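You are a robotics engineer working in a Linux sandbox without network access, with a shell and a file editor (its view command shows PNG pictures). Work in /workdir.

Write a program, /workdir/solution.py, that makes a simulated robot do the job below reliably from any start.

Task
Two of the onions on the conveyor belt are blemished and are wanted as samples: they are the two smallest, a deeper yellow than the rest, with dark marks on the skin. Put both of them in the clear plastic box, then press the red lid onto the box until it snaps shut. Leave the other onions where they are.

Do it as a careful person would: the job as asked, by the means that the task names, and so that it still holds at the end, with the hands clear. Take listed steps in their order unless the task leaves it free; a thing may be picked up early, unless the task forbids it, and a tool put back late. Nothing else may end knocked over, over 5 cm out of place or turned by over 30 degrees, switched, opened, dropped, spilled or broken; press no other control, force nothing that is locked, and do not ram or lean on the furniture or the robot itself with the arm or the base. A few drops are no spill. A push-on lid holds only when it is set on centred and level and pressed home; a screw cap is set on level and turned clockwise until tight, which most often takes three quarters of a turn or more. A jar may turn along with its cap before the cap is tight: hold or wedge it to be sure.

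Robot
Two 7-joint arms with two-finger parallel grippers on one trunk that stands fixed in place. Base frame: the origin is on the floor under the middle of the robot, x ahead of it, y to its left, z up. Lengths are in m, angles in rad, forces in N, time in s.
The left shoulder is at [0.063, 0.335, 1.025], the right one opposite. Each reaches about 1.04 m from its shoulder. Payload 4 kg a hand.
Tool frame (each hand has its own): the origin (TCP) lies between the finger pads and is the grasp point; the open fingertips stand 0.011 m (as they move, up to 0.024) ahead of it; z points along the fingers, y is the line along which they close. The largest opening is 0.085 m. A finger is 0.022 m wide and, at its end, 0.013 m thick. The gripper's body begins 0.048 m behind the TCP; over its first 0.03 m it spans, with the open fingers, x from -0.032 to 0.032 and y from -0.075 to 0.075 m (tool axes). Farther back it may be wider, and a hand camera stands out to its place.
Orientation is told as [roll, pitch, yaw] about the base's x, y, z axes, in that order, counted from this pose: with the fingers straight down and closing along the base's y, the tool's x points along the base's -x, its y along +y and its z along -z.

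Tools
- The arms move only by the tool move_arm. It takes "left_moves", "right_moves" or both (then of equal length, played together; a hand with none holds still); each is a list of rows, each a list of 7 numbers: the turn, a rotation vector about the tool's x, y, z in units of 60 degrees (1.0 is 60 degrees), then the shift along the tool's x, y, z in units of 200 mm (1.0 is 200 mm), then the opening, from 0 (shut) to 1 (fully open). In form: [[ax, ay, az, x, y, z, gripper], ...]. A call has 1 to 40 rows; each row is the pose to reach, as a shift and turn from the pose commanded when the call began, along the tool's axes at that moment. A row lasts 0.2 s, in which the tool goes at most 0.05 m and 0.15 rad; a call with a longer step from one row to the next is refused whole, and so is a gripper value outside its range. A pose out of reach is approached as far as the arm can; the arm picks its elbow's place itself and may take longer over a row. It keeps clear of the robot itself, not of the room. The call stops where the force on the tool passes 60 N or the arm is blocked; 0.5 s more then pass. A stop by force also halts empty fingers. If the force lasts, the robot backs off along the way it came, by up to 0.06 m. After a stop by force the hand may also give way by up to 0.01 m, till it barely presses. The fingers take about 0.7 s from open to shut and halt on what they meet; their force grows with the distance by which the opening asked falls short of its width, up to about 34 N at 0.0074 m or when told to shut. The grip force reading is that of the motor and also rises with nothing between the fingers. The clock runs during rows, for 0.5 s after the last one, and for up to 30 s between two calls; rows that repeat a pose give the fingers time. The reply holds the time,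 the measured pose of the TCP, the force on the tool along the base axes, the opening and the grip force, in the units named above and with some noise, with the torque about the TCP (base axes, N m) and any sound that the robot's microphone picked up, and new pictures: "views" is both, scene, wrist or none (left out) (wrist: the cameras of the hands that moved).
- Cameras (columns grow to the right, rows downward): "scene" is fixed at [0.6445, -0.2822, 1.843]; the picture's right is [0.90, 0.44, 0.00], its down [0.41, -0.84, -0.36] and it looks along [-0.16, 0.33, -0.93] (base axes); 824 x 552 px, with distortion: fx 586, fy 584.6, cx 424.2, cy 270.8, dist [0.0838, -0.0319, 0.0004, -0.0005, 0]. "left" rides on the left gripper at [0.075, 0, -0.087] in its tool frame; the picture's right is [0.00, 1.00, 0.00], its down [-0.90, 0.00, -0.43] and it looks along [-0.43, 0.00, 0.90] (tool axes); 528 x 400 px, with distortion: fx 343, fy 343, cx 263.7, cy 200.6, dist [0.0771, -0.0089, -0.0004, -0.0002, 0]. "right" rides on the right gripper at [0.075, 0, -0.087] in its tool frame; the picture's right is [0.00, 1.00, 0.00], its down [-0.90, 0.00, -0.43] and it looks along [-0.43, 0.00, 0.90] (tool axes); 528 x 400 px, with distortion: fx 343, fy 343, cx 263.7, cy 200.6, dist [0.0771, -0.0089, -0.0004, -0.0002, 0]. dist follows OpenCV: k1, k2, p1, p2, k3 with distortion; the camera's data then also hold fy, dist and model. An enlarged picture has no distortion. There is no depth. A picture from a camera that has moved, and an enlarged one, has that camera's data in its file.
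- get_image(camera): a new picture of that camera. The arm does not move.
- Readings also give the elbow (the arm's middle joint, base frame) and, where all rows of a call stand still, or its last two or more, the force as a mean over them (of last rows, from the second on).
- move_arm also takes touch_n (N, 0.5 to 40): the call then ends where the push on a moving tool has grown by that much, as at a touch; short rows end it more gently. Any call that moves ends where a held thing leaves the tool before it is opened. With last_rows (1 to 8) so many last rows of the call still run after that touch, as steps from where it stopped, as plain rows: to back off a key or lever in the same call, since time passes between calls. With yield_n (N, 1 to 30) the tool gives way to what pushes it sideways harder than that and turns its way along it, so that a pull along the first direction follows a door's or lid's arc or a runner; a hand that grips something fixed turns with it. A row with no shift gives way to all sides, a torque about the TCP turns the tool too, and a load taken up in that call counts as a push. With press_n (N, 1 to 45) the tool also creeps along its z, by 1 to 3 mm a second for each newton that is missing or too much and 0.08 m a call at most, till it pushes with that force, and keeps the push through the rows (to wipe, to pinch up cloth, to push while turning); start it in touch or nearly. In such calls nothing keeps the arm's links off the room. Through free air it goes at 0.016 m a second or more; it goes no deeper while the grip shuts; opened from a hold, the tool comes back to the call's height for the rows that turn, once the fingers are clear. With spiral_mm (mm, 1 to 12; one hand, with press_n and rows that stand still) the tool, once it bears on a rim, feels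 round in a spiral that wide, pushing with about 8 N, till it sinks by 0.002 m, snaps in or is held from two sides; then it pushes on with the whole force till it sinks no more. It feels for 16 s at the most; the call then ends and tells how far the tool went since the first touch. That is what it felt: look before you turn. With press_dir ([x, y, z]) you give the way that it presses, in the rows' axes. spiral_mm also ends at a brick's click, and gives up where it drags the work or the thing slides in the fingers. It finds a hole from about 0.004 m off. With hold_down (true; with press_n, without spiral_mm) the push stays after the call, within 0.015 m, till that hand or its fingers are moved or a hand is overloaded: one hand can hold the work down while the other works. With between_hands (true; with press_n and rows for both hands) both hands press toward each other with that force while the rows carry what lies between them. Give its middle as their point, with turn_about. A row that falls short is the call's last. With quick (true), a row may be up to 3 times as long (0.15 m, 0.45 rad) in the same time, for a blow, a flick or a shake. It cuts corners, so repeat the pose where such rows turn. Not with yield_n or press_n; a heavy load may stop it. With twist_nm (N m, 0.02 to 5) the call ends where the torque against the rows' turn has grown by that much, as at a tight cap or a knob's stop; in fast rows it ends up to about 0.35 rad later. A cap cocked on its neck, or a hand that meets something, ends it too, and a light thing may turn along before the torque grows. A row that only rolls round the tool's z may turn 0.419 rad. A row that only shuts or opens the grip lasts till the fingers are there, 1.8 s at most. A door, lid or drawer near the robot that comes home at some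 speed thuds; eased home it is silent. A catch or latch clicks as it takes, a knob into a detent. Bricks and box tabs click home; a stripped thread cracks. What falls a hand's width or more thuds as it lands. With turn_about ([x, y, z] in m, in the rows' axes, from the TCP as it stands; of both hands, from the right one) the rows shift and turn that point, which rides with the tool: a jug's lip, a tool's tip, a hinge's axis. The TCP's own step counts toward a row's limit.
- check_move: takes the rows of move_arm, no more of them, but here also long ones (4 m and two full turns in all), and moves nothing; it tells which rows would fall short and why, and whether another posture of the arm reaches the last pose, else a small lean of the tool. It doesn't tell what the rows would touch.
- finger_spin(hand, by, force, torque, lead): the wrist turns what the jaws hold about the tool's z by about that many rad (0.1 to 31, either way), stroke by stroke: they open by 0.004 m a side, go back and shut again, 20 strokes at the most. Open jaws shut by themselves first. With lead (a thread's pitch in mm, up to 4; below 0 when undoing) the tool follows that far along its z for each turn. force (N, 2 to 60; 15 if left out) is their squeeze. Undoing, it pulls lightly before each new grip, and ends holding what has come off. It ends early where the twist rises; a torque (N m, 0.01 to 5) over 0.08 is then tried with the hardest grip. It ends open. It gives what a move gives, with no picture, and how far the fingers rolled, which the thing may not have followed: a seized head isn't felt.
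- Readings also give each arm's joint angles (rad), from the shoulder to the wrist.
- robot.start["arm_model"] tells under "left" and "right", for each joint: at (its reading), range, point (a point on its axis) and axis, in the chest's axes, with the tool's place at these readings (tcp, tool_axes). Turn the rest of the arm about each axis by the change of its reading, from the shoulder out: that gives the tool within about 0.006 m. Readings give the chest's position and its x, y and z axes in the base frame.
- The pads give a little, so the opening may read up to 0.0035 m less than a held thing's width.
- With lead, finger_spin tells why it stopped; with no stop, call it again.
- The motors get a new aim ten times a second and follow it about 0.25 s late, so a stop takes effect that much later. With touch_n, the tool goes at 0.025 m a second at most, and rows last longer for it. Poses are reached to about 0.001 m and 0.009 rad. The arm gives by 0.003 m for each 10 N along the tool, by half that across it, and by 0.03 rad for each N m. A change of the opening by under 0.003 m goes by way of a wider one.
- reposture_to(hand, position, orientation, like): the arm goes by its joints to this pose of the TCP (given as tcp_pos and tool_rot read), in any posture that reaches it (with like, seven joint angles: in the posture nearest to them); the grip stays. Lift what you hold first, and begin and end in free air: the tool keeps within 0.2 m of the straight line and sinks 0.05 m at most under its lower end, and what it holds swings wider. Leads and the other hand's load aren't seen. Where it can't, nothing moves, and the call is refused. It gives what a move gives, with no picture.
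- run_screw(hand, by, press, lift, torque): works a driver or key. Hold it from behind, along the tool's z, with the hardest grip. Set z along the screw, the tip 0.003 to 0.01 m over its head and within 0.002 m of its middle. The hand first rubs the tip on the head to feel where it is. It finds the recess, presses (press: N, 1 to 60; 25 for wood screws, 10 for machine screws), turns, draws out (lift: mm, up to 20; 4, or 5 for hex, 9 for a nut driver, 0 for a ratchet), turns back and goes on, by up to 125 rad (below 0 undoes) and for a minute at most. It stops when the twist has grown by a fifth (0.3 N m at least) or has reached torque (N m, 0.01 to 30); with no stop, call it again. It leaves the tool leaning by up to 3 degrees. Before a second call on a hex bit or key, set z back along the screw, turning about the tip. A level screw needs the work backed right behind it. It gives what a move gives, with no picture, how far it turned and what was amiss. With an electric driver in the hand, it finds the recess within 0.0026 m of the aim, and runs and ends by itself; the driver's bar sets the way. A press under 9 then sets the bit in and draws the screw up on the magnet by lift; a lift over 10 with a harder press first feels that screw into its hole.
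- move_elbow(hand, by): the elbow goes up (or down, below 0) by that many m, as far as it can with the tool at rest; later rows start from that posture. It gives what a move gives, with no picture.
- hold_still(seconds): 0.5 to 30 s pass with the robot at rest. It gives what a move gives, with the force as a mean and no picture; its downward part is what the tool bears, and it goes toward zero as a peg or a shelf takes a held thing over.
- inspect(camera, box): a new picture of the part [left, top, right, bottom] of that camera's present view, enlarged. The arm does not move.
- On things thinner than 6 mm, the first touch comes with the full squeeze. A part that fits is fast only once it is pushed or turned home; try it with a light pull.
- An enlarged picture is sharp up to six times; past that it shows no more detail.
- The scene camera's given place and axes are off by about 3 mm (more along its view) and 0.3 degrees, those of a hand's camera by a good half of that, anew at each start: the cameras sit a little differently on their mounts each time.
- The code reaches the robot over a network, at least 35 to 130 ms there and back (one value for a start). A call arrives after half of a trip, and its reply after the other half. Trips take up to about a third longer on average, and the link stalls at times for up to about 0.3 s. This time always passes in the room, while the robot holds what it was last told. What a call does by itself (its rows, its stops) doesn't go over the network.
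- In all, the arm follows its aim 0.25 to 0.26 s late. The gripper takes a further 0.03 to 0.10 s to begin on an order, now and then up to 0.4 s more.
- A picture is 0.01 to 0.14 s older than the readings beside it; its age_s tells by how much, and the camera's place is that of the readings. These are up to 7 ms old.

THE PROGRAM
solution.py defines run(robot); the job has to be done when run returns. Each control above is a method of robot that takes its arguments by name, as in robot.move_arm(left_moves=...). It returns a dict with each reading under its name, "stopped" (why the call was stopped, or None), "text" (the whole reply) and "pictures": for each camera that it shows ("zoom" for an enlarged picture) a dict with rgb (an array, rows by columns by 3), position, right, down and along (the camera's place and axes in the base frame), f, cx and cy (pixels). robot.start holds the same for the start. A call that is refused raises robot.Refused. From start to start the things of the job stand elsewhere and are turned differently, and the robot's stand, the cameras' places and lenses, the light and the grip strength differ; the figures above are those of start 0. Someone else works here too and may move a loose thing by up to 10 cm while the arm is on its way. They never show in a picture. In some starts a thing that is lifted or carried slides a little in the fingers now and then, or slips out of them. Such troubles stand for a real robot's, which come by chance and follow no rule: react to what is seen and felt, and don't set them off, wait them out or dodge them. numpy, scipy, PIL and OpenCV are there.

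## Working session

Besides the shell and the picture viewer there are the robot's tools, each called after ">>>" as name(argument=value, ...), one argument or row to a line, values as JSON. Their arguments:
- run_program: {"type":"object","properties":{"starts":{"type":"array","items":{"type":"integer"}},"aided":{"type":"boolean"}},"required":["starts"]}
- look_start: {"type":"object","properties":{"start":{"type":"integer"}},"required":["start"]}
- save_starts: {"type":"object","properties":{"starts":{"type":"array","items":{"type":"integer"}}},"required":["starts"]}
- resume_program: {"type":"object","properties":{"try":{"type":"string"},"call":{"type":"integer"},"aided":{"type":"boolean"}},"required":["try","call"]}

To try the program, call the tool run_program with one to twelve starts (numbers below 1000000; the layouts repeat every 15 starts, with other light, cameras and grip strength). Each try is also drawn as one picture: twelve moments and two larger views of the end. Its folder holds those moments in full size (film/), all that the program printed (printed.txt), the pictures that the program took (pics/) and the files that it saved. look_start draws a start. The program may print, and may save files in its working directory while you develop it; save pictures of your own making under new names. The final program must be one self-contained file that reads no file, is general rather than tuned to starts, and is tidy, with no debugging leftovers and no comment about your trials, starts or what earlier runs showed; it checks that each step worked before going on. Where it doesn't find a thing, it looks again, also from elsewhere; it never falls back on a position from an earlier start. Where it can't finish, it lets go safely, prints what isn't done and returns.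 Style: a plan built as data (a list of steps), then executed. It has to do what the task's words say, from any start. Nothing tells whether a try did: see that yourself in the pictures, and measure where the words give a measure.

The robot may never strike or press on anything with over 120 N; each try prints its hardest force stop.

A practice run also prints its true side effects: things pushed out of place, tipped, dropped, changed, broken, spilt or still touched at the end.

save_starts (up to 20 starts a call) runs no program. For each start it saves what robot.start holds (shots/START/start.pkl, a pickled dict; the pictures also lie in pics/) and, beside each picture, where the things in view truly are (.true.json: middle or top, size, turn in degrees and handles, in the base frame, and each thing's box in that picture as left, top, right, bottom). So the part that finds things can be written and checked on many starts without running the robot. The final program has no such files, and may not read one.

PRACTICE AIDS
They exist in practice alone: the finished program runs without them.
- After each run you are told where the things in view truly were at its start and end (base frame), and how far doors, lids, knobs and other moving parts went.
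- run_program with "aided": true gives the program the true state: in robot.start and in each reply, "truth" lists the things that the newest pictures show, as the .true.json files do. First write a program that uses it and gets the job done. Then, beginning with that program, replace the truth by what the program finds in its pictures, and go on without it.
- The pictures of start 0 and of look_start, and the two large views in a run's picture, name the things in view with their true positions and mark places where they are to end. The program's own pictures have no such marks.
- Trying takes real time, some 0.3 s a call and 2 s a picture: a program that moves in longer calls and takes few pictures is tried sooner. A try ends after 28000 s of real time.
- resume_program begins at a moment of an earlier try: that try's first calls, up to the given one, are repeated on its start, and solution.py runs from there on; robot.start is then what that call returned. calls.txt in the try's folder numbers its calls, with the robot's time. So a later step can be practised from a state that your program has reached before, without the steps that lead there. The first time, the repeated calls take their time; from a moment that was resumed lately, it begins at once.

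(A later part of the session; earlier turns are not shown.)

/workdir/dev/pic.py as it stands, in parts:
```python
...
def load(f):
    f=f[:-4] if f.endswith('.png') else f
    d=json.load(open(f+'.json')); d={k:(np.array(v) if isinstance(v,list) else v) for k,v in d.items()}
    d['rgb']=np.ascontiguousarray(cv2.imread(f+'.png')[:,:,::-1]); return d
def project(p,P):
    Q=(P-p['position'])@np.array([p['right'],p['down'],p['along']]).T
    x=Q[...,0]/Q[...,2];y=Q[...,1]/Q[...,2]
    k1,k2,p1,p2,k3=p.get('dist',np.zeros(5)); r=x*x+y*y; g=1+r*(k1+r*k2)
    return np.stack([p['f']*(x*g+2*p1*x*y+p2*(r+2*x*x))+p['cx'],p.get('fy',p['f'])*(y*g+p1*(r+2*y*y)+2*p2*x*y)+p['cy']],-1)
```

View /workdir/dev/a.png

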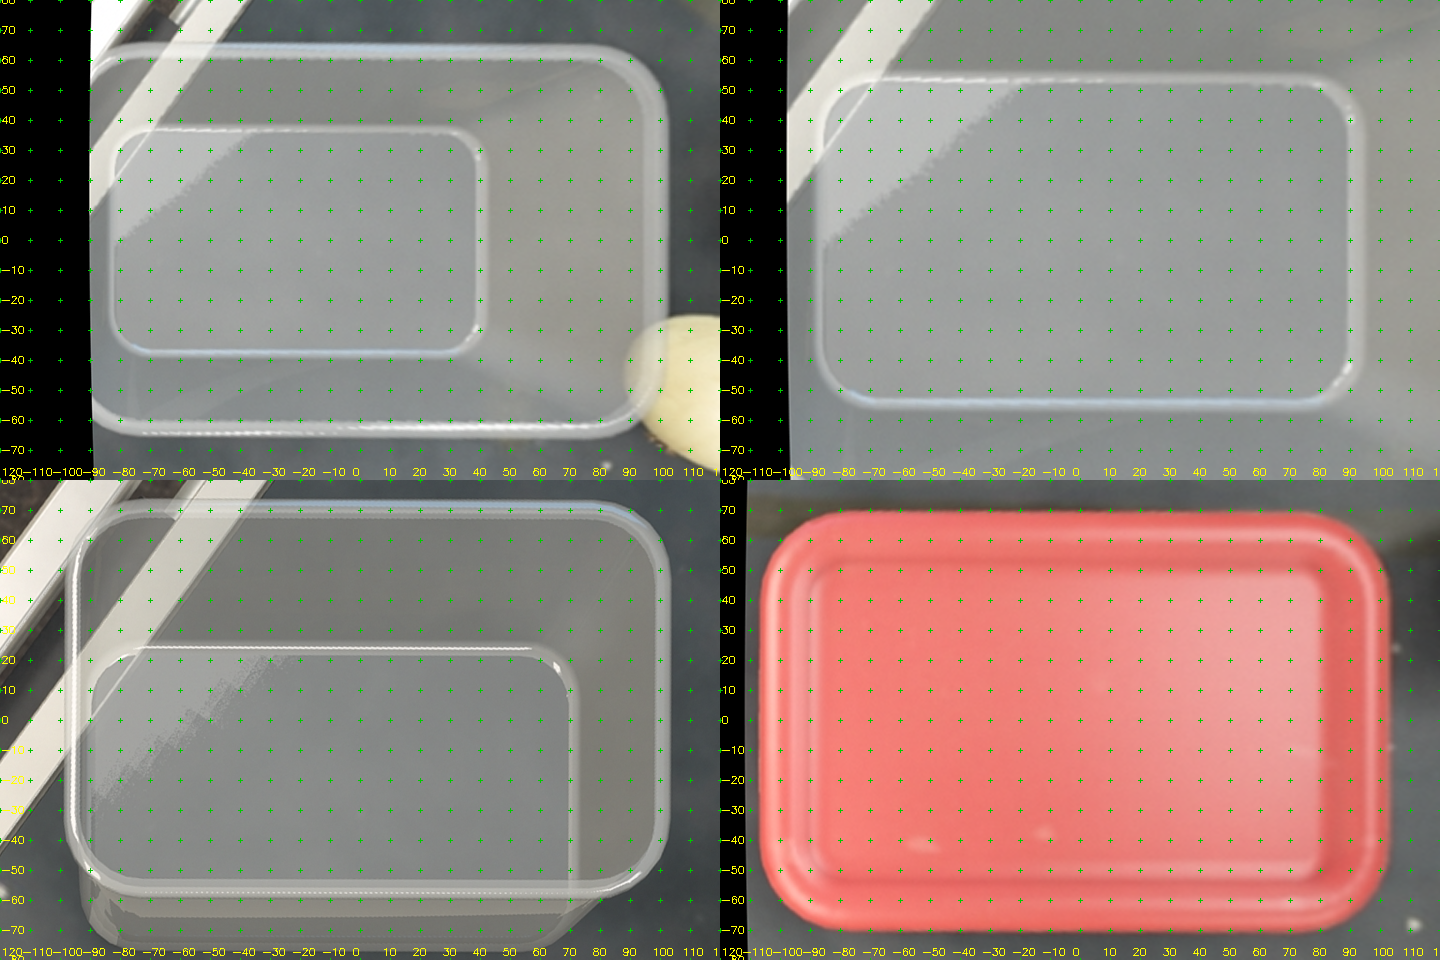

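```bash
cd /workdir; mkdir -p src; cat > src/a_head.py <<'E'
"""Put the two blemished onions in the clear box, then snap the red lid onto it."""
import itertools
import math
from dataclasses import dataclass

import cv2
import numpy as np
from scipy.optimize import least_squares
from scipy.spatial.transform import Rotation

UP = np.array([0.0, 0.0, 1.0])
RAD = math.radians

# The part of the belt within reach, and the belt's height until it has been measured.
WORK_AREA = (0.42, 1.10, -0.70, 0.70)
NOMINAL_BELT_Z = 0.85

# Outlines are (half length, half width, corner radius). A box's pose is that of the middle
# of its top; a lid's pose is that of the middle of its top.
BOX_OUTLINE = (0.101, 0.066, 0.026)
BOX_HEIGHT = 0.098
BOX_LIP = 0.005
BOX_TAPER = 0.007
BOX_FLOOR = 0.003
LID_OUTLINE = (0.105, 0.070, 0.030)
LID_SKIRT = 0.017
LID_HEIGHT = 0.027
LID_TAB_HALF_WIDTH = 0.025
LID_RIM_WIDTH = 0.014
LID_RECESS = 0.004
LID_OVER_BOX = 0.0085
SAMPLE_RADIUS = 0.0325


# ---------------------------------------------------------------- geometry

def unit(vector):
    return vector / np.linalg.norm(vector, axis=-1, keepdims=True)


def turn(rotation_vector):
    return Rotation.from_rotvec(rotation_vector).as_matrix()


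def wrap(angle):
    return (angle + math.pi) % (2 * math.pi) - math.pi


@dataclass
class Pose:
    """A place and three axes (the columns), in the base frame or in another pose's frame."""
    at: np.ndarray
    axes: np.ndarray

    def __mul__(self, other):
        return Pose(self.to_base(other.at), self.axes @ other.axes)

    def inverse(self):
        return Pose(-self.at @ self.axes, self.axes.T)

    def to_base(self, points):
        return self.at + np.asarray(points) @ self.axes.T

    def to_local(self, points):
        return (np.asarray(points) - self.at) @ self.axes

    def shifted(self, shift):
        return Pose(self.at + shift, self.axes)

    def turned(self, rotation_vector, about):
        rotation = turn(rotation_vector)
        return Pose(about + rotation @ (self.at - about), rotation @ self.axes)

    @property
    def tilt(self):
        return math.acos(min(1.0, abs(self.axes[2, 2])))

    @property
    def yaw(self):
        return math.atan2(self.axes[1, 0], self.axes[0, 0])


def level_pose(at, yaw):
    return Pose(np.array(at, float), turn(yaw * UP))


def outline_distance(outline, points):
    """Signed distance of points from a rounded rectangle in the xy plane, negative inside."""
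    half_length, half_width, radius = outline
    x = np.abs(points[..., 0]) - half_length + radius
    y = np.abs(points[..., 1]) - half_width + radius
    return np.hypot(np.maximum(x, 0), np.maximum(y, 0)) + np.minimum(np.maximum(x, y), 0) - radius


def outline_points(outline, spacing=0.004):
    """Points round a rounded rectangle, with their outward normals."""
    half_length, half_width, radius = outline
    hubs = [np.array([sx * (half_length - radius), sy * (half_width - radius), 0.0])
            for sx, sy in ((1, 1), (-1, 1), (-1, -1), (1, -1))]
    points, normals = [], []
    for k, hub in enumerate(hubs):
        for angle in np.linspace(k, k + 1, round(1.6 * radius / spacing)) * math.pi / 2:
            normals.append(np.array([math.cos(angle), math.sin(angle), 0.0]))
            points.append(hub + radius * normals[-1])
        side = hubs[(k + 1) % 4] - hub
        for share in np.linspace(0, 1, round(np.linalg.norm(side) / spacing))[1:-1]:
            normals.append(normals[-1])
            points.append(hub + share * side + radius * normals[-1])
    return np.array(points), np.array(normals)


E
cat > src/b_vision.py <<'E'
# ---------------------------------------------------------------- pictures

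class Picture:
    """A camera's picture, read by points of the base frame."""

    def __init__(self, data):
        self.rgb = np.asarray(data["rgb"], np.float32)
        axes = np.array([data["right"], data["down"], data["along"]], float).T
        self.camera = Pose(np.array(data["position"], float), Rotation.from_matrix(axes).as_matrix())
        self.focal = np.array([data["f"], data.get("fy", data["f"])])
        self.centre = np.array([data["cx"], data["cy"]])
        self.distortion = data.get("dist", np.zeros(5))

    def project(self, points):
        local = self.camera.to_local(points)
        depth = np.maximum(local[..., 2], 1e-3)
        x, y = np.clip(local[..., 0] / depth, -1.5, 1.5), np.clip(local[..., 1] / depth, -1.5, 1.5)
        k1, k2, p1, p2, k3 = self.distortion
        r2 = x * x + y * y
        gain = 1 + r2 * (k1 + r2 * (k2 + r2 * k3))
        bent = np.stack([x * gain + 2 * p1 * x * y + p2 * (r2 + 2 * x * x),
                         y * gain + 2 * p2 * x * y + p1 * (r2 + 2 * y * y)], -1)
        return bent * self.focal + self.centre

    def shows(self, points):
        pixels = self.project(points)
        return np.all((pixels > 1) & (pixels < np.array(self.rgb.shape[1::-1]) - 2), -1)

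    def colours(self, points):
        """The colours at a two-dimensional array of points."""
        pixels = self.project(points).astype(np.float32)
        return cv2.remap(self.rgb, pixels[..., 0], pixels[..., 1], cv2.INTER_LINEAR,
                         borderMode=cv2.BORDER_REPLICATE)

    def rays(self, points):
        return unit(points - self.camera.at)

    def at_height(self, point, z):
        """Where the line of sight through a point meets a level plane."""
        ray = point - self.camera.at
        return self.camera.at + ray * (z - self.camera.at[2]) / ray[2]


CELL = 0.002


def level_grid(area, z):
    x, y = np.meshgrid(np.arange(area[0], area[1], CELL), np.arange(area[2], area[3], CELL))
    return np.stack([x, y, np.full_like(x, z)], -1)


def area_round(point, reach):
    return point[0] - reach, point[0] + reach, point[1] - reach, point[1] + reach


def disc(radius):
    return cv2.getStructuringElement(cv2.MORPH_ELLIPSE, (2 * round(radius / CELL) + 1,) * 2)


def redness(rgb):
    return rgb[..., 0] - rgb[..., 1] - np.abs(rgb[..., 1] - rgb[..., 2])


def lightness(rgb):
    return np.log(rgb.mean(-1) + 20)


def yellowness(rgb):
    return np.minimum(rgb[..., 0], rgb[..., 1]) - rgb[..., 2]


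def onion_tone(rgb):
    """High on onion skin, whether pale or deep yellow."""
    return rgb[..., 1] + 1.5 * np.clip(yellowness(rgb), 0, 60)


# ---------------------------------------------------------------- box and lid

def match_outline(grid, layers, outline, yaws):
    """Best level pose of an outline; each layer is (map, bright band, dark bands) across it."""
    side = np.arange(-65, 66) * CELL
    offsets = np.stack([*np.meshgrid(side, side), np.zeros((131, 131))], -1)
    best_score, best_pose = -np.inf, None
    for yaw in yaws:
        distance = outline_distance(outline, offsets @ turn(yaw * UP))
        score = 0
        for evidence, bright, darks in layers:
            bands = [((distance >= low) & (distance < high)).astype(np.float32) for low, high in [bright, *darks]]
            kernel = bands[0] / bands[0].sum() - sum(bands[1:]) / sum(bands[1:]).sum()
            score = score + cv2.filter2D(evidence.astype(np.float32), -1, kernel, borderType=cv2.BORDER_CONSTANT)
        peak = np.unravel_index(np.argmax(score), score.shape)
        if score[peak] > best_score:
            best_score, best_pose = score[peak], level_pose(grid[peak], yaw)
    return best_pose


def edge_offsets(picture, points, tangents, channel, reach, half_band=None):
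    """Across each point of a contour, the offset of the strongest edge (or bright band)."""
    across = unit(np.cross(picture.rays(points), tangents))
    step = 0.00025
    offsets = np.arange(-reach - 0.005, reach + 0.005, step)
    line = points[:, None] + offsets[None, :, None] * across[:, None]
    profile = sum(channel(picture.colours(line + slide * tangents[:, None])) for slide in (-0.0012, 0, 0.0012)) / 3
    pixel = np.median(np.linalg.norm(points - picture.camera.at, axis=1)) / picture.focal[0]
    profile = cv2.GaussianBlur(profile.astype(np.float32), (0, 1), max(1.0, 0.6 * pixel / step))
    lag = max(2, round(pixel / step))
    fall = np.roll(profile, lag, 1) - np.roll(profile, -lag, 1)
    if half_band:
        half = round(half_band / step)
        fall = np.roll(fall, -half, 1) - np.roll(fall, half, 1)
    fall[:, np.abs(offsets) > reach] = -np.inf
    strength = np.where(picture.shows(line).all(1), fall.max(1), np.nan)
    return across, offsets[fall.argmax(1)], strength


def box_contour(picture, pose, reach):
    points, normals = outline_points(BOX_OUTLINE)
    points = points - (normals + UP) * BOX_LIP / 2
    tangents = np.cross(normals, UP) @ pose.axes.T
    across, offsets, strength = edge_offsets(picture, pose.to_base(points), tangents, lightness, reach, BOX_LIP / 2)
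    return points, across, offsets, strength / 0.12


def lid_contour(picture, pose, reach):
    points, normals = outline_points(LID_OUTLINE)
    profile = np.array([(0, LID_SKIRT), (0, 0.003), (0.0005, 0.0013), (0.0015, 0.0004), (0.003, 0)])
    options = points[:, None] - normals[:, None] * profile[:, :1] - UP * profile[:, 1:]
    sight = options - pose.to_local(picture.camera.at)
    outermost = np.argmax(np.einsum("ijk,ik->ij", sight, normals) / np.abs(sight[..., 2]), 1)
    on_tab = (outermost == 0) & (np.abs(points[:, 1]) < LID_TAB_HALF_WIDTH + 0.008)
    points = options[np.arange(len(points)), outermost][~on_tab]
    tangents = np.cross(normals[~on_tab], UP) @ pose.axes.T
    across, offsets, strength = edge_offsets(picture, pose.to_base(points), tangents, redness, reach)
    return points, across, offsets, strength / 25


@dataclass
class Fit:
    """A fitted pose, the share of the contour in view that agrees, and the share in view."""
    pose: Pose
    agreement: float
    in_view: float


def fit_contour(contour, pictures, pose, leeway, reaches=(0.007, 0.004, 0.0025, 0.002)):
    """Pull a pose onto its contour in the pictures.

    leeway holds how far (m, rad) the pose is expected to be off along and about the base axes.
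    """
    start, change, leeway = pose, np.zeros(6), np.array(leeway, float)

    def changed(by):
        return Pose(start.at + by[:3], turn(by[3:]) @ start.axes)

    for reach in reaches:
        found = [contour(picture, pose, reach) for picture in pictures]
        points, across, offsets, strength = (np.concatenate(part) for part in zip(*found))
        seen = pose.to_base(points) + offsets[:, None] * across
        weight = np.clip(np.nan_to_num(strength) - 0.3, 0, 1)

        def misses(scaled):
            return np.einsum("ij,ij->i", changed(scaled * leeway).to_base(points) - seen, across)

        def cost(scaled):
            miss = misses(scaled) / (reach / 4)
            return np.concatenate([weight * miss / np.sqrt(1 + miss ** 2), scaled])

        change = least_squares(cost, change, max_nfev=25).x
        pose = changed(change * leeway)
    visible = ~np.isnan(strength)
    agrees = (weight > 0.3) & (np.abs(misses(change)) < 0.0012)
    return Fit(pose, agrees.sum() / max(1, visible.sum()), visible.mean())


LEVEL = (0.02, 0.02, 1e-5, 1e-5, 1e-5, 0.2)
LEVEL_ANY_HEIGHT = (0.02, 0.02, 0.02, 1e-5, 1e-5, 0.2)
ANY_POSE = (0.02, 0.02, 0.03, 0.3, 0.3, 0.2)
ALL_YAWS = np.arange(0, math.pi, RAD(3))


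def find_box(picture, area, rim_z, leeway=LEVEL):
    """The box shows as a thin bright rim round a patch that is lighter than the belt."""
    grid = level_grid(area, rim_z - BOX_LIP / 2)
    rgb, visible = picture.colours(grid), picture.shows(grid)
    grey = visible & (np.ptp(rgb, axis=-1) < 0.25 * rgb.max(-1))
    light = cv2.GaussianBlur(lightness(rgb), (0, 0), 0.6)
    ridge = np.clip(cv2.morphologyEx(light, cv2.MORPH_TOPHAT, disc(0.005)) / 0.1, 0, 1) * grey
    patch = np.clip((light - cv2.erode(light, disc(0.03))) / 0.5, 0, 1) * grey
    layers = [(ridge, (-0.0045, -0.0005), [(-0.011, -0.006), (0.001, 0.006)]),
              (0.7 * patch, (-0.03, 0), [(0.002, 0.02)])]
    pose = match_outline(grid, layers, BOX_OUTLINE, ALL_YAWS).shifted(UP * BOX_LIP / 2)
    fit = fit_contour(box_contour, [picture], pose, leeway)
    return fit if fit.agreement > 0.5 and fit.in_view > 0.5 else None


def find_lid(picture, area, top_z, leeway=LEVEL):
    grid = level_grid(area, top_z - 0.005)
    red = (redness(picture.colours(grid)) > 25) & picture.shows(grid)
    red = cv2.morphologyEx(red.astype(np.uint8), cv2.MORPH_OPEN, disc(0.003))
    if red.sum() * CELL ** 2 < 0.005:
        return None
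    pose = match_outline(grid, [(red, (-0.03, 0), [(0, 0.02)])], LID_OUTLINE, ALL_YAWS).shifted(UP * 0.005)
    return fit_contour(lid_contour, [picture], pose, leeway, (0.015, 0.01, 0.006, 0.004, 0.0025, 0.002))


# ---------------------------------------------------------------- onions

@dataclass
class Onion:
    at: np.ndarray
    radius: float
    yellow: float
    marks: float
    clear_edge: float


def measure_onion(picture, at):
    """Fit a circle to the silhouette round a point and read the skin inside it."""
    angles = np.arange(60) * math.pi / 30
    radii = np.arange(0.018, 0.052, 0.00025)
    radius = None
    for _ in range(3):
        ray = picture.rays(at)
        first = unit(np.cross(ray, picture.camera.axes[:, 1]))
        plane = np.array([first, np.cross(ray, first)])
        spokes = np.stack([np.cos(angles), np.sin(angles)], 1)
        points = at + radii[None, :, None] * (spokes @ plane)[:, None]
        rgb = picture.colours(points)
        tone = cv2.GaussianBlur(onion_tone(rgb), (0, 1), 3)
        fall = np.roll(tone, 7, 1) - np.roll(tone, -7, 1)
        fall[:, :7] = fall[:, -7:] = 0
        if radius:
            fall[:, np.abs(radii - radius) > 0.008] = 0
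        edge = fall.argmax(1)
        sharp = (fall.max(1) > 40) & picture.shows(points[np.arange(60), np.minimum(edge + 8, len(radii) - 1)])
        if sharp.sum() < 20:
            return None
        rim = spokes[sharp] * radii[edge[sharp], None]
        circle = least_squares(lambda c: np.linalg.norm(rim - c[:2], axis=1) - c[2],
                               [0, 0, np.median(radii[edge[sharp]])], loss="cauchy", f_scale=0.0015, x_scale=0.01)
        at, radius = at + circle.x[:2] @ plane, circle.x[2]
    if not 0.024 < radius < 0.046:
        return None
    inner = at + (np.sqrt(np.linspace(0.01, 0.75, 20)) * radius)[None, :, None] * (spokes @ plane)[:, None]
    skin = picture.colours(inner)[picture.shows(inner)]
    if len(skin) < 400:
        return None
    yellow = np.percentile(yellowness(skin) / (skin[:, 1] + 1), 65)
    marks = np.mean(skin[:, 1] < 0.65 * np.median(skin[:, 1]))
    return Onion(at, radius, yellow, marks, np.sum(np.abs(circle.fun) < 0.004) / 60)


def find_onions(picture, area, belt_z):
    grid = level_grid(area, belt_z + SAMPLE_RADIUS)
    rgb, visible = picture.colours(grid), picture.shows(grid)
    if visible.sum() < 100:
        return []
    tone = onion_tone(rgb)
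    dark, bright = np.percentile(tone[visible], [25, 99.5])
    skin = visible & (tone > 0.55 * dark + 0.45 * bright) & (redness(rgb) < 25)
    skin = cv2.morphologyEx(skin.astype(np.uint8), cv2.MORPH_CLOSE, disc(0.004))
    depth = cv2.GaussianBlur(cv2.distanceTransform(skin, cv2.DIST_L2, 5), (0, 0), 2) * CELL
    peaks = np.argwhere((depth == cv2.dilate(depth, disc(0.016))) & (depth > 0.012) & (depth < 0.055))
    onions = []
    for peak in peaks:
        onion = measure_onion(picture, grid[tuple(peak)])
        if onion and onion.clear_edge > 0.4 and onion.yellow > 0.0:
            at = picture.at_height(onion.at, belt_z + min(onion.radius, 0.036))
            onion.radius *= np.linalg.norm(at - picture.camera.at) / np.linalg.norm(onion.at - picture.camera.at)
            onion.at = at
            onions.append(onion)
    onions.sort(key=lambda onion: -onion.clear_edge)
    return [onion for k, onion in enumerate(onions)
            if all(np.linalg.norm(onion.at - other.at) > 0.045 for other in onions[:k])]


E
cat > dev/tv.py <<'E'
import sys,pickle,json,time
exec(open('src/a_head.py').read()+open('src/b_vision.py').read())
def truth(i):
    T={}
    for j in range(i%15,80,15):
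        for c in ['scene','left','right']:
            for t in json.load(open(f'shots/{j}/pics/000_{c}.true.json'))['things']: T[(t['name'],tuple(t['centre']))]=t
    return list(T.values())
what=sys.argv[1]
for i in range(80):
    p=Picture(pickle.load(open(f'shots/{i}/start.pkl','rb'))['pictures']['scene']); T=truth(i)
    t0=time.time()
    if what=='b':
        b=find_box(p,WORK_AREA,0.948,LEVEL_ANY_HEIGHT); l=find_lid(p,WORK_AREA,0.877,LEVEL_ANY_HEIGHT)
        s=''
        for f,n,z in((b,'sample box',0.948),(l,'lid',0.877)):
            t=[t for t in T if t['name']==n][0]
            if f is None: s+=' NONE'; continue
            s+=' | %5.1f %5.1f %5.1f %5.1f  %.2f %.2f'%(*(1000*(f.pose.at-[*t['centre'][:2],z])),(math.degrees(f.pose.yaw)-t['yaw']+90)%180-90,f.agreement,f.in_view)
        print(i,s,'%.1f'%(time.time()-t0))
    else:
        O=find_onions(p,WORK_AREA,0.85); B=[t['centre'] for t in T if t['name']=='blemished onion']
        O.sort(key=lambda o:o.radius)
        print(i,' '.join(('*' if min(np.linalg.norm(o.at-b) for b in B)<0.02 else '')+'%.1f/%.2f/%d/%.1f'%(o.radius*2000,o.yellow,o.marks*100,o.clear_edge) for o in O))
E
python3 dev/tv.py b > dev/b.txt & python3 dev/tv.py o > dev/o.txt; wait; cat dev/b.txt
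```

```text
0  |  -3.0   7.2   2.2  -0.1  0.97 1.00 |  -5.8  -0.9  -1.1  -1.3  0.02 1.00 5.5
1  |  -5.6  -4.0   4.4   0.1  0.92 1.00 | -14.0 -14.2   4.9  -0.3  0.32 1.00 5.6
2  |   0.2   2.2   6.9   0.2  0.94 1.00 |  -8.3  -6.6   2.8  -0.7  0.16 1.00 5.4
3  |  -2.5  -3.4  11.7  -0.2  0.92 1.00 |  -4.5  -8.8  -1.8   0.3  0.03 1.00 5.9
4  |  -4.0  -0.0   4.1  -0.3  1.00 1.00 |  -9.4  -8.5   1.4  -0.5  0.01 1.00 5.3
5  |  -4.2   6.4   4.7  -0.5  1.00 1.00 |  -4.0   7.0   0.0  -3.0  0.00 1.00 5.7
6  |  -0.1  -0.3   1.1  -0.1  1.00 1.00 |   0.0  -1.0   0.0   3.0  0.00 1.00 5.3
7  |   2.4  -3.3  -2.1  -0.2  0.93 1.00 |  -1.9 -11.7   0.6  -0.0  0.21 1.00 6.5
8  |  -0.4  -5.0  -1.1   0.4  0.75 1.00 | -18.1 -30.8 -71.1  -0.7  0.61 1.00 6.5
9  |   4.6   0.1   3.0  -0.8  0.91 1.00 |  -9.2  -6.2   0.7   5.9  0.03 1.00 6.5
10  |  -0.5   4.1  -2.3  -0.1  0.97 1.00 |   0.0   5.0   0.0  -3.0  0.00 1.00 6.2
11  |  -3.4   1.3   1.3   0.4  0.93 1.00 |  -8.7  -7.2   1.8  -0.5  0.22 1.00 6.2
12  |  -2.9  -4.8   0.3  -0.2  0.89 1.00 |  -4.7 -14.2   3.6  -0.8  0.19 1.00 6.2
13  |   0.5  -0.9   2.8   0.2  1.00 1.00 |  -7.8  -0.7  -3.2   0.1  0.16 1.00 6.3
14  |  -2.7   1.5   3.7   0.5  0.87 1.00 | -12.2   2.6  -0.3   3.1  0.03 1.00 6.4
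15  |  -0.5   5.1   2.8  -0.3  0.87 1.00 | -10.1  -3.1   3.3  -1.1  0.24 1.00 6.1
16  |  -1.5  -3.4   6.6   0.5  0.95 1.00 |  -9.6 -11.8   2.2  -0.3  0.14 1.00 4.9
17  |   4.5   0.5   2.9   0.2  1.00 1.00 |  -4.8  -2.6  -0.3  -4.5  0.02 1.00 5.4
18  |   0.6   2.6  -1.1  -0.4  0.97 1.00 |  -7.8   8.6  -2.1   1.1  0.01 1.00 5.0
19  |   0.6  10.7  -1.6  -0.4  1.00 1.00 |  -7.7  17.3  -1.6   0.2  0.02 1.00 5.7
20  |   3.2   1.7   0.2  -0.2  1.00 1.00 |  -6.0   1.2  -0.5   6.6  0.02 1.00 5.6
21  |  -2.2  -5.5   5.6  -0.5  1.00 1.00 |   1.5 -14.2  -0.4  -1.6  0.02 1.00 5.3
22  |  -0.9   6.2  -2.7  -0.6  0.78 1.00 |  -2.0   6.0   0.0  -3.0  0.00 1.00 5.7
23  |   1.2   4.5   1.7   0.2  0.91 1.00 | -10.9   6.3   0.2  -5.6  0.01 1.00 5.8
24  |  -1.0   1.1   3.0  -0.7  0.95 1.00 | -10.5   3.2  -0.0   2.6  0.01 1.00 5.1
25  |  -5.2  -1.7   5.5  -0.1  0.95 1.00 | -17.8  -5.1   1.5   5.7  0.04 1.00 5.1
26  |  -1.2  -4.1   6.0   0.3  0.93 1.00 |  -9.4  -2.5  -1.3   1.0  0.03 1.00 5.5
27  |   1.1   0.7   1.1  -0.2  0.93 1.00 |   0.0   1.0   0.0   3.0  0.00 1.00 5.3
28  |   5.5  -3.8   4.1  -0.1  1.00 1.00 | -15.4 -25.1 -64.0  -0.2  0.84 1.00 6.2
29  |  -3.0  -0.7   3.4   0.1  0.95 1.00 |  -9.7  -3.4  -0.6   3.7  0.00 1.00 6.2
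30  |  -7.2   5.2   2.1  -0.1  0.89 1.00 | -16.1  -5.2   0.1  -1.5  0.27 1.00 5.9
31  |  -0.4  -2.1   5.0   0.7  0.95 1.00 |  -9.1 -10.2   3.8  -0.9  0.32 1.00 5.3
32  |   3.0  -7.8  -1.4   0.3  0.99 1.00 |  -0.8 -17.1   1.7   0.2  0.01 1.00 4.6
33  |  -1.7   0.4  10.2  -0.6  0.87 1.00 | -11.6  -9.7   2.0  -0.4  0.21 1.00 5.5
34  |  -2.1  -6.3   4.3  -0.4  1.00 1.00 | -11.8  -4.5   0.4   2.4  0.02 1.00 4.7
35  |  -2.1   3.3  -4.6  -0.5  1.00 1.00 | -11.6  10.0  -0.3   0.4  0.02 1.00 6.5
36  |   3.3  -2.6   1.1  -0.5  1.00 1.00 |  -2.7 -10.1   0.6  -0.2  0.02 1.00 5.5
37  |  -5.6   4.7   3.8   0.2  0.93 1.00 | -10.0  -2.2   1.2   0.2  0.00 1.00 6.4
38  |  -4.2   3.4   0.2   0.1  0.83 1.00 |  -7.4  -5.7   4.8  -0.6  0.00 1.00 5.7
39  |   0.1   0.5   3.5  -0.6  0.97 1.00 |  -5.9   1.4  -1.4  -3.7  0.00 1.00 5.5
40  |  -1.8   2.0   1.5   0.1  0.99 1.00 | -10.7   6.2  -0.9   0.3  0.13 1.00 4.8
41  |  -3.1  -2.0   1.9   0.2  0.93 1.00 | -15.7  -5.2  -0.3   6.4  0.04 1.00 5.2
42  |  -6.8   0.8   0.9  -0.2  0.91 1.00 |  -8.4  -1.9   0.9   4.0  0.00 1.00 5.7
43  |   3.8  -0.5  -2.1  -0.0  1.00 1.00 |  -6.5   3.1  -0.4   0.3  0.08 1.00 6.5
44  |  -0.1   0.9  14.2   0.5  0.92 1.00 |  -7.1  -6.4   0.2  -0.0  0.14 1.00 5.7
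45  |   2.8   1.7  -1.8   0.3  0.97 1.00 |   8.0   4.0   0.0  -3.0  0.00 1.00 5.9
46  |  -0.3  -2.7   4.1   0.4  0.95 1.00 |   9.6 -11.2  -2.9  -0.1  0.06 1.00 4.8
47  |  -3.0  -1.7   2.0   0.2  1.00 1.00 | -14.1  -1.5  -0.7   4.5  0.03 1.00 5.6
48  |   0.8   1.8   1.0  -0.2  0.89 1.00 |  -7.0  -5.1  -0.3  -0.8  0.34 1.00 5.9
49  |   3.7  -8.6  -1.4  -0.5  0.97 1.00 |  -5.7 -11.4  -3.2   0.1  0.04 1.00 5.7
50  |   6.8   1.0   5.6  -0.3  1.00 1.00 |   0.8   4.0  -1.4   3.3  0.01 1.00 5.3
51  |   3.5  -3.8   1.9  -0.5  1.00 1.00 |  -4.8 -14.5   4.4  -0.6  0.06 1.00 4.8
52  |  -2.7  -2.5   0.2  -0.4  0.93 1.00 | -10.2 -11.1   3.3  -0.7  0.06 1.00 4.7
53  |  -0.3   3.7   3.0   0.3  0.79 1.00 |  -3.4  -4.8   3.4  -0.7  0.10 1.00 4.0
54  |  -4.8   2.2  -2.8  -0.3  0.86 1.00 | -13.2  -0.6  -0.3  -3.4  0.01 1.00 4.0
55  |   0.4  -3.2   0.6  -0.0  0.97 1.00 |  -3.9   1.9  -1.9   4.4  0.00 1.00 4.0
56  |   3.4   1.4   3.8   0.3  0.99 1.00 |  -6.9  -1.2  -1.0  -0.3  0.12 1.00 4.4
57  |  -1.3  -4.4   3.4  -0.4  0.91 1.00 | -10.1 -15.8  -6.0  -0.9  0.42 1.00 4.7
58  |  -0.0   0.3   4.0   0.3  1.00 1.00 |  -3.9  -5.8   0.1  -1.7  0.00 1.00 4.0
59  |   0.4  -3.4  -0.8   0.0  0.96 1.00 |  -5.7 -11.8   3.6  -1.4  0.31 1.00 4.4
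60  |  -0.2   4.1   7.3   0.2  0.89 1.00 |  -5.0  -4.3   0.8  -0.2  0.02 1.00 4.6
61  |   0.2  -1.3  -0.2   0.6  0.95 1.00 |  -8.6  -7.1   4.1  -0.6  0.16 1.00 4.8
62  |   0.8  -3.3   2.2   0.3  0.93 1.00 |  -3.5 -10.5   1.7  -0.7  0.00 1.00 4.7
63  |   3.0  -9.5   1.1  -0.6  0.89 1.00 |  -4.9 -19.2   3.3  -0.7  0.09 1.00 3.8
64  |   0.5  -0.3  -3.8  -0.1  1.00 1.00 |  -5.2   5.2  -2.4   3.7  0.01 1.00 4.3
65  |  -4.4  -2.1  -1.7  -0.3  1.00 1.00 |  -9.5 -10.2   2.3   0.2  0.17 1.00 5.0
66  |   0.4  -3.7   2.7  -0.3  1.00 1.00 |  -7.2  -2.1  -1.5   0.3  0.01 1.00 5.2
67  |   0.1  -2.3  -3.5  -0.3  0.93 1.00 | -10.1  -5.1   2.3   3.9  0.10 1.00 5.6
68  |  -2.5  -2.6   2.4   0.2  0.86 1.00 | -12.8  -7.2   0.8   7.1  0.01 1.00 6.9
69  |  -1.1  -0.1   1.5  -0.4  0.94 1.00 |  -8.8  -7.3   2.6  -0.8  0.27 1.00 6.2
70  |   6.0  -3.5  -1.8  -0.2  0.94 1.00 |  -0.2 -11.7   2.6  -0.9  0.31 1.00 6.4
71  |  -2.8  -1.2   0.4   0.2  0.93 1.00 |  -9.7  -9.9   2.5  -0.3  0.25 1.00 6.1
72  |  -4.5  -1.3  -0.4   0.1  0.93 1.00 | -12.5   3.3  -1.1   3.2  0.01 1.00 6.3
73  |   0.9   4.0   4.8  -0.1  1.00 1.00 |  -9.6  -2.9  -1.7   0.0  0.11 1.00 6.9
74  |  -7.8  -9.4   5.0   0.5  0.89 1.00 |  -9.6 -17.8  -0.2  -0.1  0.01 1.00 6.7
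75  |   3.3  -3.8   0.8  -0.3  0.98 1.00 |  -6.2  -3.8  -0.8  -0.0  0.01 1.00 5.6
76  |   0.2  -5.9   6.7   0.4  0.93 1.00 | -10.2  -4.9  -0.4   2.2  0.02 1.00 7.1
77  |  -4.8   3.1   7.2   0.3  0.95 1.00 |  -8.4  -4.1   6.5  -0.3  0.24 1.00 6.4
78  |  -7.2   6.4  -0.4  -0.6  0.85 1.00 | -14.1  -1.4   1.5  -0.5  0.23 1.00 6.3
79  |  -1.5   1.5   0.6  -0.6  1.00 1.00 |  -3.1  -7.4   2.4  -0.9  0.01 1.00 6.4
```

```bash
cd /workdir; sed -i 's/np.cross(normals, UP)/np.cross(UP, normals)/; s/np.cross(normals\[~on_tab\], UP)/np.cross(UP, normals[~on_tab])/' src/b_vision.py; cut -c1-175 dev/o.txt
```

```text
0 *65.0/0.27/5/1.0 66.1/0.14/0/0.8 *66.5/0.34/7/1.0 67.7/0.14/0/1.0 71.9/0.19/0/1.0
1 *64.6/0.06/0/0.9 *65.3/0.21/4/0.9 69.5/0.00/0/1.0 70.5/0.01/0/0.9 70.8/0.00/0/1.0 72.0/0.01/0/1.0 76.2/0.03/0/0.9
2 *64.6/0.17/0/1.0 *65.4/0.27/4/0.9 68.0/0.09/0/1.0 68.5/0.08/0/0.6 69.4/0.12/0/1.0 71.3/0.13/0/1.0 72.1/0.13/0/0.9 76.3/0.14/1/0.9
3 *65.4/0.22/1/0.9 65.6/0.12/0/0.8 *66.2/0.31/4/1.0 68.5/0.13/0/1.0 70.5/0.15/0/0.5 72.7/0.17/0/1.0 73.8/0.16/0/1.0
4 *64.7/0.10/0/1.0 *67.1/0.27/4/1.0 67.9/0.01/0/1.0 69.9/0.05/0/1.0 70.6/0.03/0/1.0 71.1/0.07/0/1.0 72.1/0.07/0/1.0 76.2/0.08/0/0.9
5 *65.2/0.23/3/1.0 *65.4/0.31/5/1.0 68.1/0.12/0/1.0 70.4/0.13/0/1.0 70.6/0.15/0/1.0 70.9/0.17/0/1.0 71.6/0.09/10/0.5 72.2/0.17/0/0.9 75.6/0.20/0/0.9
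6 *64.2/0.31/0/1.0 *65.7/0.37/3/1.0 68.1/0.18/0/1.0 70.0/0.26/0/1.0 70.0/0.21/0/1.0 71.3/0.19/0/1.0 71.8/0.22/0/0.9 75.5/0.29/4/0.9
7 59.3/0.03/37/0.5 *63.8/0.24/0/1.0 *65.8/0.30/6/1.0 67.1/0.09/0/0.9 67.3/0.08/0/1.0 71.0/0.14/0/1.0 71.6/0.15/0/0.9
8 *65.7/0.00/1/1.0 *68.0/0.25/0/1.0 71.6/0.00/0/0.9 72.4/0.00/0/1.0 76.8/0.00/0/0.9
9 *64.2/0.20/0/1.0 *64.9/0.30/0/0.9 68.6/0.15/0/1.0 68.6/0.12/0/1.0 70.1/0.16/0/1.0 71.9/0.16/0/0.9 72.3/0.13/0/1.0 75.9/0.18/0/0.9
10 *64.1/0.26/0/1.0 *65.1/0.32/3/0.9 67.8/0.14/0/1.0 69.6/0.20/0/1.0 70.0/0.18/0/1.0 71.6/0.18/0/1.0 71.6/0.15/0/1.0 75.7/0.23/4/0.9
11 49.0/0.09/3/0.5 *64.4/0.16/0/0.9 *66.3/0.25/6/1.0 67.3/0.08/0/1.0 69.2/0.10/0/1.0 70.4/0.08/0/1.0 70.8/0.12/0/1.0 71.7/0.12/0/1.0 75.8/0.13/1/0.9
12 *64.3/0.18/1/0.9 *67.4/0.32/5/1.0 68.4/0.09/0/1.0 68.5/0.15/0/0.9 71.0/0.15/0/1.0 71.7/0.10/0/1.0 71.7/0.14/0/0.9 75.9/0.19/1/0.8
13 49.4/0.10/0/0.7 *64.2/0.25/0/1.0 64.9/0.14/0/0.8 *65.3/0.30/1/0.9 67.4/0.15/0/1.0 70.0/0.14/0/1.0 71.5/0.11/22/0.4 72.2/0.20/0/1.0 74.9/0.18/0/1.0 75.3/0.15/0/1.0
14 *64.4/0.22/2/0.9 *65.3/0.28/5/0.9 67.6/0.09/0/1.0 69.0/0.09/0/0.9 71.0/0.12/0/1.0 71.2/0.13/0/1.0 72.1/0.15/0/0.9 76.1/0.16/0/1.0
15 *64.9/0.14/0/0.9 *65.9/0.29/1/1.0 68.8/0.11/0/1.0 68.9/0.06/0/1.0 70.4/0.13/0/0.9 72.1/0.11/0/0.9 72.5/0.07/0/1.0
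16 *64.8/0.20/2/0.9 *66.0/0.29/7/1.0 67.1/0.12/0/1.0 69.3/0.12/0/1.0 69.4/0.15/0/0.9 71.6/0.15/0/1.0 71.8/0.15/0/0.9 76.2/0.17/1/0.9
17 *64.6/0.16/1/0.9 *64.8/0.24/2/1.0 67.8/0.08/0/1.0 69.7/0.10/0/1.0 70.3/0.11/0/1.0 71.3/0.09/0/1.0 72.0/0.12/0/1.0 75.9/0.13/1/0.9
18 *64.2/0.27/3/1.0 *64.3/0.33/5/1.0 67.6/0.15/0/1.0 69.3/0.16/0/1.0 70.0/0.18/0/1.0 70.3/0.21/0/1.0 71.3/0.20/0/0.9 75.4/0.24/1/0.9
19 *64.7/0.13/0/0.9 *67.2/0.31/3/1.0 67.8/0.05/0/1.0 70.0/0.09/0/1.0 70.3/0.10/0/1.0 71.0/0.07/0/1.0 71.9/0.11/0/1.0 75.8/0.11/0/0.9
20 *64.9/0.14/1/1.0 *66.2/0.24/4/1.0 68.0/0.06/0/1.0 70.1/0.09/0/1.0 70.4/0.10/0/0.9 70.6/0.07/0/1.0 72.1/0.11/0/0.9 76.0/0.11/0/0.9
21 *64.6/0.20/2/0.9 *65.8/0.27/3/1.0 67.5/0.08/0/1.0 70.1/0.11/0/1.0 71.0/0.11/0/1.0 72.6/0.12/0/0.7 76.3/0.13/0/0.9
22 *64.2/0.24/0/1.0 *66.4/0.31/6/1.0 67.8/0.12/0/1.0 70.2/0.14/0/1.0 70.3/0.19/0/1.0 70.5/0.16/0/1.0 71.9/0.17/0/0.9 75.9/0.22/3/0.9
23 *65.1/0.23/4/1.0 *66.2/0.30/5/1.0 67.2/0.09/0/1.0 68.0/0.11/0/0.9 71.0/0.16/0/1.0 72.0/0.15/0/1.0 73.7/0.13/0/0.6
24 *64.8/0.19/1/0.9 *65.3/0.29/2/0.9 67.6/0.08/0/1.0 69.6/0.12/0/1.0 70.6/0.10/0/1.0 71.5/0.13/0/1.0 72.0/0.14/0/1.0 76.4/0.15/0/0.9
25 *64.3/0.11/0/0.9 *65.7/0.22/5/1.0 67.4/0.00/0/1.0 69.0/0.00/0/1.0 70.6/0.03/0/1.0 71.7/0.06/0/1.0 72.0/0.06/0/1.0 76.5/0.07/0/0.9
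26 *64.8/0.09/1/0.9 *66.7/0.22/5/1.0 68.5/0.00/0/1.0 69.0/0.02/0/0.9 70.0/0.07/0/0.9 72.2/0.02/0/1.0 72.4/0.07/0/0.9 76.2/0.08/0/0.9
27 *64.6/0.19/0/0.9 *66.9/0.30/6/1.0 67.9/0.07/0/1.0 69.3/0.15/0/1.0 71.1/0.14/0/1.0 71.8/0.09/0/1.0 72.0/0.15/0/0.9 76.2/0.20/0/0.9
28 *66.3/0.00/0/0.9 *66.4/0.13/0/1.0 70.5/0.00/0/0.9 77.5/0.00/0/1.0
29 *64.0/0.23/0/1.0 *64.3/0.32/4/1.0 68.6/0.17/0/0.9 68.9/0.12/0/1.0 70.1/0.17/0/1.0 72.0/0.17/0/0.9 72.2/0.14/0/1.0 75.6/0.22/2/0.9
30 *64.7/0.18/0/0.9 *66.1/0.32/2/1.0 68.4/0.14/0/0.9 68.7/0.07/0/1.0 70.5/0.16/0/1.0 72.0/0.14/0/0.9 72.3/0.10/0/1.0 76.8/0.24/0/0.4
31 *64.9/0.16/2/0.9 *66.0/0.27/6/1.0 68.3/0.09/0/1.0 69.4/0.11/0/0.9 69.8/0.09/0/0.8 71.2/0.13/0/1.0 71.9/0.13/0/0.9 75.9/0.15/0/0.8
32 48.7/0.05/0/0.6 *64.6/0.11/0/0.9 *65.2/0.23/3/1.0 69.8/0.03/0/0.9 70.1/0.01/0/1.0 71.2/0.07/0/1.0 72.0/0.07/0/1.0 76.4/0.09/0/0.9
33 *64.4/0.18/0/0.9 *65.9/0.28/6/1.0 66.9/0.08/0/0.7 67.5/0.09/0/1.0 69.5/0.12/0/0.9 71.7/0.14/0/1.0 71.9/0.14/0/0.9 76.4/0.15/1/0.9
34 *64.6/0.19/0/1.0 *67.1/0.33/5/1.0 67.9/0.10/0/1.0 69.6/0.10/0/1.0 70.5/0.14/0/1.0 71.9/0.14/0/1.0 71.9/0.14/0/0.9 75.6/0.16/1/0.7
35 *64.4/0.23/0/0.9 *65.8/0.32/5/1.0 67.4/0.12/0/1.0 68.2/0.12/0/0.9 70.8/0.16/0/1.0 71.4/0.17/0/0.9 73.0/0.15/0/0.7
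36 *64.5/0.22/2/1.0 *65.9/0.29/3/1.0 67.5/0.09/0/1.0 68.4/0.09/0/1.0 71.1/0.12/0/1.0 71.4/0.12/0/1.0 72.1/0.13/0/1.0 75.6/0.15/0/0.7
37 *64.5/0.27/0/1.0 *66.2/0.33/5/1.0 67.3/0.13/0/1.0 67.4/0.12/0/0.9 71.0/0.17/0/1.0 72.1/0.17/0/1.0 73.9/0.15/0/0.6
38 *64.9/0.18/0/0.9 *68.0/0.32/0/1.0 68.2/0.12/0/0.9 69.9/0.07/0/1.0 70.5/0.13/0/0.9 72.5/0.12/0/1.0 73.0/0.10/0/1.0 76.1/0.15/1/0.8
39 *64.0/0.23/0/0.9 *65.7/0.32/1/0.9 69.2/0.13/0/1.0 70.3/0.18/0/1.0 70.7/0.16/0/1.0 71.3/0.14/0/1.0 72.3/0.17/0/1.0 75.8/0.21/1/0.9
40 *63.9/0.26/0/1.0 *65.8/0.34/5/1.0 67.2/0.15/1/0.9 67.3/0.15/0/1.0 72.0/0.19/0/1.0 73.6/0.17/0/0.5
41 *64.7/0.20/0/0.9 *65.9/0.28/5/1.0 67.7/0.09/0/1.0 68.9/0.11/0/0.9 70.9/0.13/0/1.0 71.5/0.14/0/1.0 72.0/0.16/0/1.0 76.3/0.16/1/0.9
42 *64.3/0.18/0/1.0 *66.6/0.30/6/1.0 68.2/0.09/0/1.0 69.1/0.14/0/0.9 70.5/0.15/0/1.0 71.8/0.10/0/1.0 71.9/0.13/0/0.9 75.9/0.18/1/0.9
43 *64.4/0.14/1/0.9 *65.8/0.23/6/1.0 66.9/0.09/0/1.0 66.9/0.08/0/0.9 71.6/0.13/0/0.9 71.7/0.11/0/1.0 71.8/0.09/0/1.0 75.9/0.10/0/1.0
44 *65.4/0.23/3/1.0 *66.0/0.29/6/1.0 68.3/0.12/0/1.0 68.8/0.11/0/0.9 72.0/0.15/0/1.0 72.0/0.14/0/1.0 72.5/0.16/0/0.9 76.7/0.17/0/1.0
45 *63.6/0.31/1/0.9 *66.9/0.36/5/1.0 67.5/0.17/0/1.0 68.1/0.24/0/0.9 69.4/0.17/1/1.0 69.5/0.20/0/1.0 71.5/0.21/0/1.0 74.4/0.28/2/0.9 86.1/0.00/0/0.5
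46 *64.3/0.23/1/0.9 *65.5/0.29/5/1.0 67.1/0.11/0/0.9 67.1/0.11/0/1.0 71.2/0.14/0/1.0 71.7/0.16/0/0.9 72.0/0.15/0/1.0 74.5/0.21/0/0.5
47 49.6/0.10/0/0.6 *64.6/0.16/1/0.9 *65.3/0.25/3/1.0 67.6/0.08/0/1.0 70.0/0.08/0/1.0 70.8/0.09/0/1.0 70.9/0.11/0/1.0 72.0/0.13/0/1.0 76.1/0.11/0/0.9
48 *64.2/0.17/0/0.9 *65.6/0.25/7/1.0 66.9/0.08/0/0.7 67.3/0.08/0/1.0 68.6/0.10/0/1.0 71.3/0.12/0/1.0 71.9/0.13/0/1.0 75.8/0.14/1/0.9
49 *64.6/0.26/4/1.0 *66.5/0.35/5/1.0 68.2/0.15/0/1.0 68.7/0.19/0/1.0 69.3/0.18/0/0.9 70.3/0.22/0/1.0 71.2/0.20/0/0.9 74.1/0.26/2/0.9
50 *64.9/0.28/2/0.9 *66.6/0.36/7/1.0 68.1/0.17/0/1.0 68.9/0.22/0/0.9 70.2/0.21/0/1.0 71.8/0.18/0/1.0 72.0/0.22/0/0.9 76.0/0.25/2/0.9
51 *64.7/0.17/1/0.9 *65.0/0.30/0/1.0 68.6/0.12/0/0.9 69.1/0.05/0/1.0 70.4/0.13/0/1.0 72.2/0.12/0/0.9 72.7/0.09/0/1.0 75.9/0.17/0/0.8
52 *64.6/0.15/1/0.9 *67.2/0.28/4/1.0 67.8/0.05/0/1.0 69.1/0.10/0/0.9 70.8/0.07/0/1.0 71.6/0.11/0/0.9 72.0/0.10/0/0.9 76.3/0.13/0/0.9
53 *64.6/0.20/2/1.0 *67.2/0.32/5/1.0 68.0/0.10/0/1.0 68.2/0.14/0/0.9 70.7/0.14/0/1.0 71.6/0.10/0/1.0 71.9/0.14/0/1.0 75.7/0.17/1/0.9
54 *63.8/0.17/0/0.9 *65.5/0.28/3/1.0 68.0/0.09/0/1.0 68.5/0.09/0/1.0 70.6/0.12/0/1.0 70.9/0.12/0/1.0 71.7/0.13/0/1.0 75.2/0.21/0/0.4
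55 *64.4/0.24/0/1.0 *65.4/0.34/2/0.9 67.9/0.13/0/1.0 70.4/0.20/0/1.0 70.5/0.19/0/1.0 71.3/0.16/0/1.0 72.3/0.19/0/1.0 76.2/0.24/1/0.9
56 *64.6/0.22/1/0.9 *64.8/0.30/3/0.9 65.5/0.14/0/0.8 66.8/0.14/0/1.0 71.8/0.17/0/0.9
57 *64.5/0.08/0/1.0 *66.7/0.26/5/1.0 68.3/0.00/0/1.0 69.3/0.08/0/0.9 70.0/0.12/0/0.9 72.0/0.07/0/0.9 72.1/0.02/0/1.0 76.1/0.13/0/0.9
58 *64.3/0.27/1/0.9 *65.4/0.35/6/1.0 67.0/0.15/0/0.9 67.2/0.15/0/1.0 71.3/0.21/0/1.0 71.4/0.19/0/1.0 71.5/0.19/0/0.9 76.0/0.23/1/1.0
59 *64.6/0.20/2/0.9 *65.8/0.29/7/1.0 68.0/0.09/0/1.0 68.8/0.10/0/1.0 71.0/0.10/0/1.0 71.8/0.15/0/1.0 71.8/0.14/0/0.9 76.0/0.15/1/0.9
60 *65.4/0.23/3/1.0 *66.5/0.33/4/1.0 67.8/0.09/0/1.0 69.3/0.11/0/0.9 71.1/0.17/0/1.0 72.3/0.16/0/1.0
61 *64.5/0.14/2/0.9 *65.7/0.24/6/1.0 67.7/0.04/0/0.5 67.8/0.05/0/1.0 68.5/0.10/0/0.9 71.0/0.11/0/1.0 71.7/0.10/0/0.9 75.6/0.13/1/0.8
62 *64.5/0.21/0/1.0 *65.8/0.29/6/1.0 67.0/0.10/0/1.0 67.9/0.10/0/0.9 70.1/0.14/0/1.0 72.1/0.15/0/1.0 72.1/0.14/0/1.0 76.1/0.16/1/0.9
63 *64.0/0.21/0/0.9 *65.1/0.30/6/0.9 66.6/0.10/0/0.6 68.9/0.14/0/0.9 70.4/0.16/0/1.0 71.7/0.15/0/1.0 75.9/0.18/0/0.8
64 *64.1/0.19/1/0.9 *67.2/0.36/3/1.0 68.4/0.16/0/0.9 68.6/0.11/0/1.0 69.7/0.16/0/1.0 71.7/0.16/0/1.0 72.1/0.12/0/1.0 75.2/0.18/1/0.9
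65 *64.6/0.20/0/0.9 *66.6/0.30/5/1.0 67.4/0.12/0/1.0 69.4/0.16/0/0.9 69.9/0.13/0/1.0 71.5/0.16/0/1.0 71.8/0.16/0/0.9 76.0/0.18/0/0.9
66 48.4/0.00/4/0.4 *64.4/0.25/1/0.9 *65.5/0.37/1/0.9 68.4/0.15/0/1.0 68.5/0.20/0/0.9 70.1/0.20/0/1.0 71.6/0.20/0/1.0 72.3/0.17/1/1.0 75.8/0.24/2/0.9
67 *64.6/0.11/2/1.0 *67.4/0.29/3/1.0 68.2/0.08/0/0.9 69.2/0.01/0/1.0 70.0/0.09/0/0.9 72.0/0.08/0/0.9 72.6/0.05/0/1.0 75.5/0.13/0/0.5
68 *64.9/0.18/0/0.9 *67.9/0.33/0/1.0 68.3/0.13/0/0.9 69.9/0.15/0/0.9 70.5/0.08/0/1.0 72.6/0.14/0/0.9 73.7/0.12/0/1.0 76.2/0.18/0/0.8
69 *64.6/0.29/1/1.0 *64.8/0.16/1/0.9 68.0/0.04/0/1.0 69.2/0.08/0/0.9 70.3/0.05/0/1.0 71.6/0.13/0/0.9 71.8/0.12/0/0.9 76.0/0.13/0/0.9
70 *64.5/0.19/1/0.9 *65.2/0.27/5/0.9 67.6/0.10/0/1.0 69.8/0.13/0/1.0 71.1/0.10/0/1.0 71.7/0.14/0/1.0 72.0/0.14/0/0.9 76.3/0.15/0/0.9
71 48.8/0.12/0/0.7 *64.5/0.18/0/1.0 *66.6/0.29/5/1.0 67.6/0.05/0/1.0 69.2/0.09/0/1.0 69.8/0.07/0/1.0 71.8/0.14/0/1.0 72.0/0.14/0/1.0 76.2/0.15/1/0.9
72 *64.3/0.17/0/0.9 *66.2/0.26/7/1.0 67.7/0.02/0/1.0 70.4/0.06/0/1.0 70.8/0.11/0/1.0 70.8/0.11/0/1.0 71.7/0.11/0/0.9 74.8/0.17/2/0.5
73 *64.7/0.18/1/0.9 65.5/0.08/0/0.8 *66.4/0.26/4/1.0 67.5/0.09/0/1.0 71.8/0.11/0/1.0 72.2/0.13/0/1.0 73.7/0.10/0/1.0 76.2/0.12/0/1.0
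74 *64.5/0.26/3/1.0 *65.4/0.32/4/0.9 67.1/0.14/0/1.0 67.2/0.14/0/0.9 71.3/0.17/0/1.0 71.9/0.18/0/1.0 72.1/0.18/0/1.0 76.3/0.21/0/1.0
75 *64.7/0.27/1/0.9 *66.7/0.33/4/1.0 68.3/0.11/0/1.0 69.2/0.20/0/1.0 70.4/0.18/0/1.0 71.9/0.15/0/1.0 72.0/0.19/0/0.9 76.1/0.24/1/0.9
76 *64.6/0.18/0/0.9 *65.6/0.26/4/0.9 67.9/0.09/0/1.0 69.8/0.10/0/1.0 71.0/0.12/0/1.0 71.2/0.12/0/1.0 72.0/0.13/0/0.9 76.6/0.14/0/0.9
77 *64.6/0.16/0/1.0 *65.1/0.28/3/0.9 68.3/0.03/0/1.0 68.9/0.12/0/0.9 71.0/0.14/0/1.0 72.1/0.11/0/0.9 72.2/0.05/0/1.0 76.1/0.18/1/0.9
78 *64.3/0.14/0/0.9 *65.6/0.25/5/1.0 67.3/0.03/0/1.0 68.9/0.03/0/0.9 69.7/0.08/0/1.0 71.3/0.11/0/1.0 71.6/0.11/0/0.9 75.8/0.11/0/0.9
79 *64.4/0.13/0/0.9 *67.5/0.32/4/1.0 68.0/0.02/0/1.0 68.8/0.09/0/0.9 70.7/0.10/0/1.0 71.7/0.06/0/1.0 72.0/0.10/0/0.9 76.0/0.13/1/0.9
```

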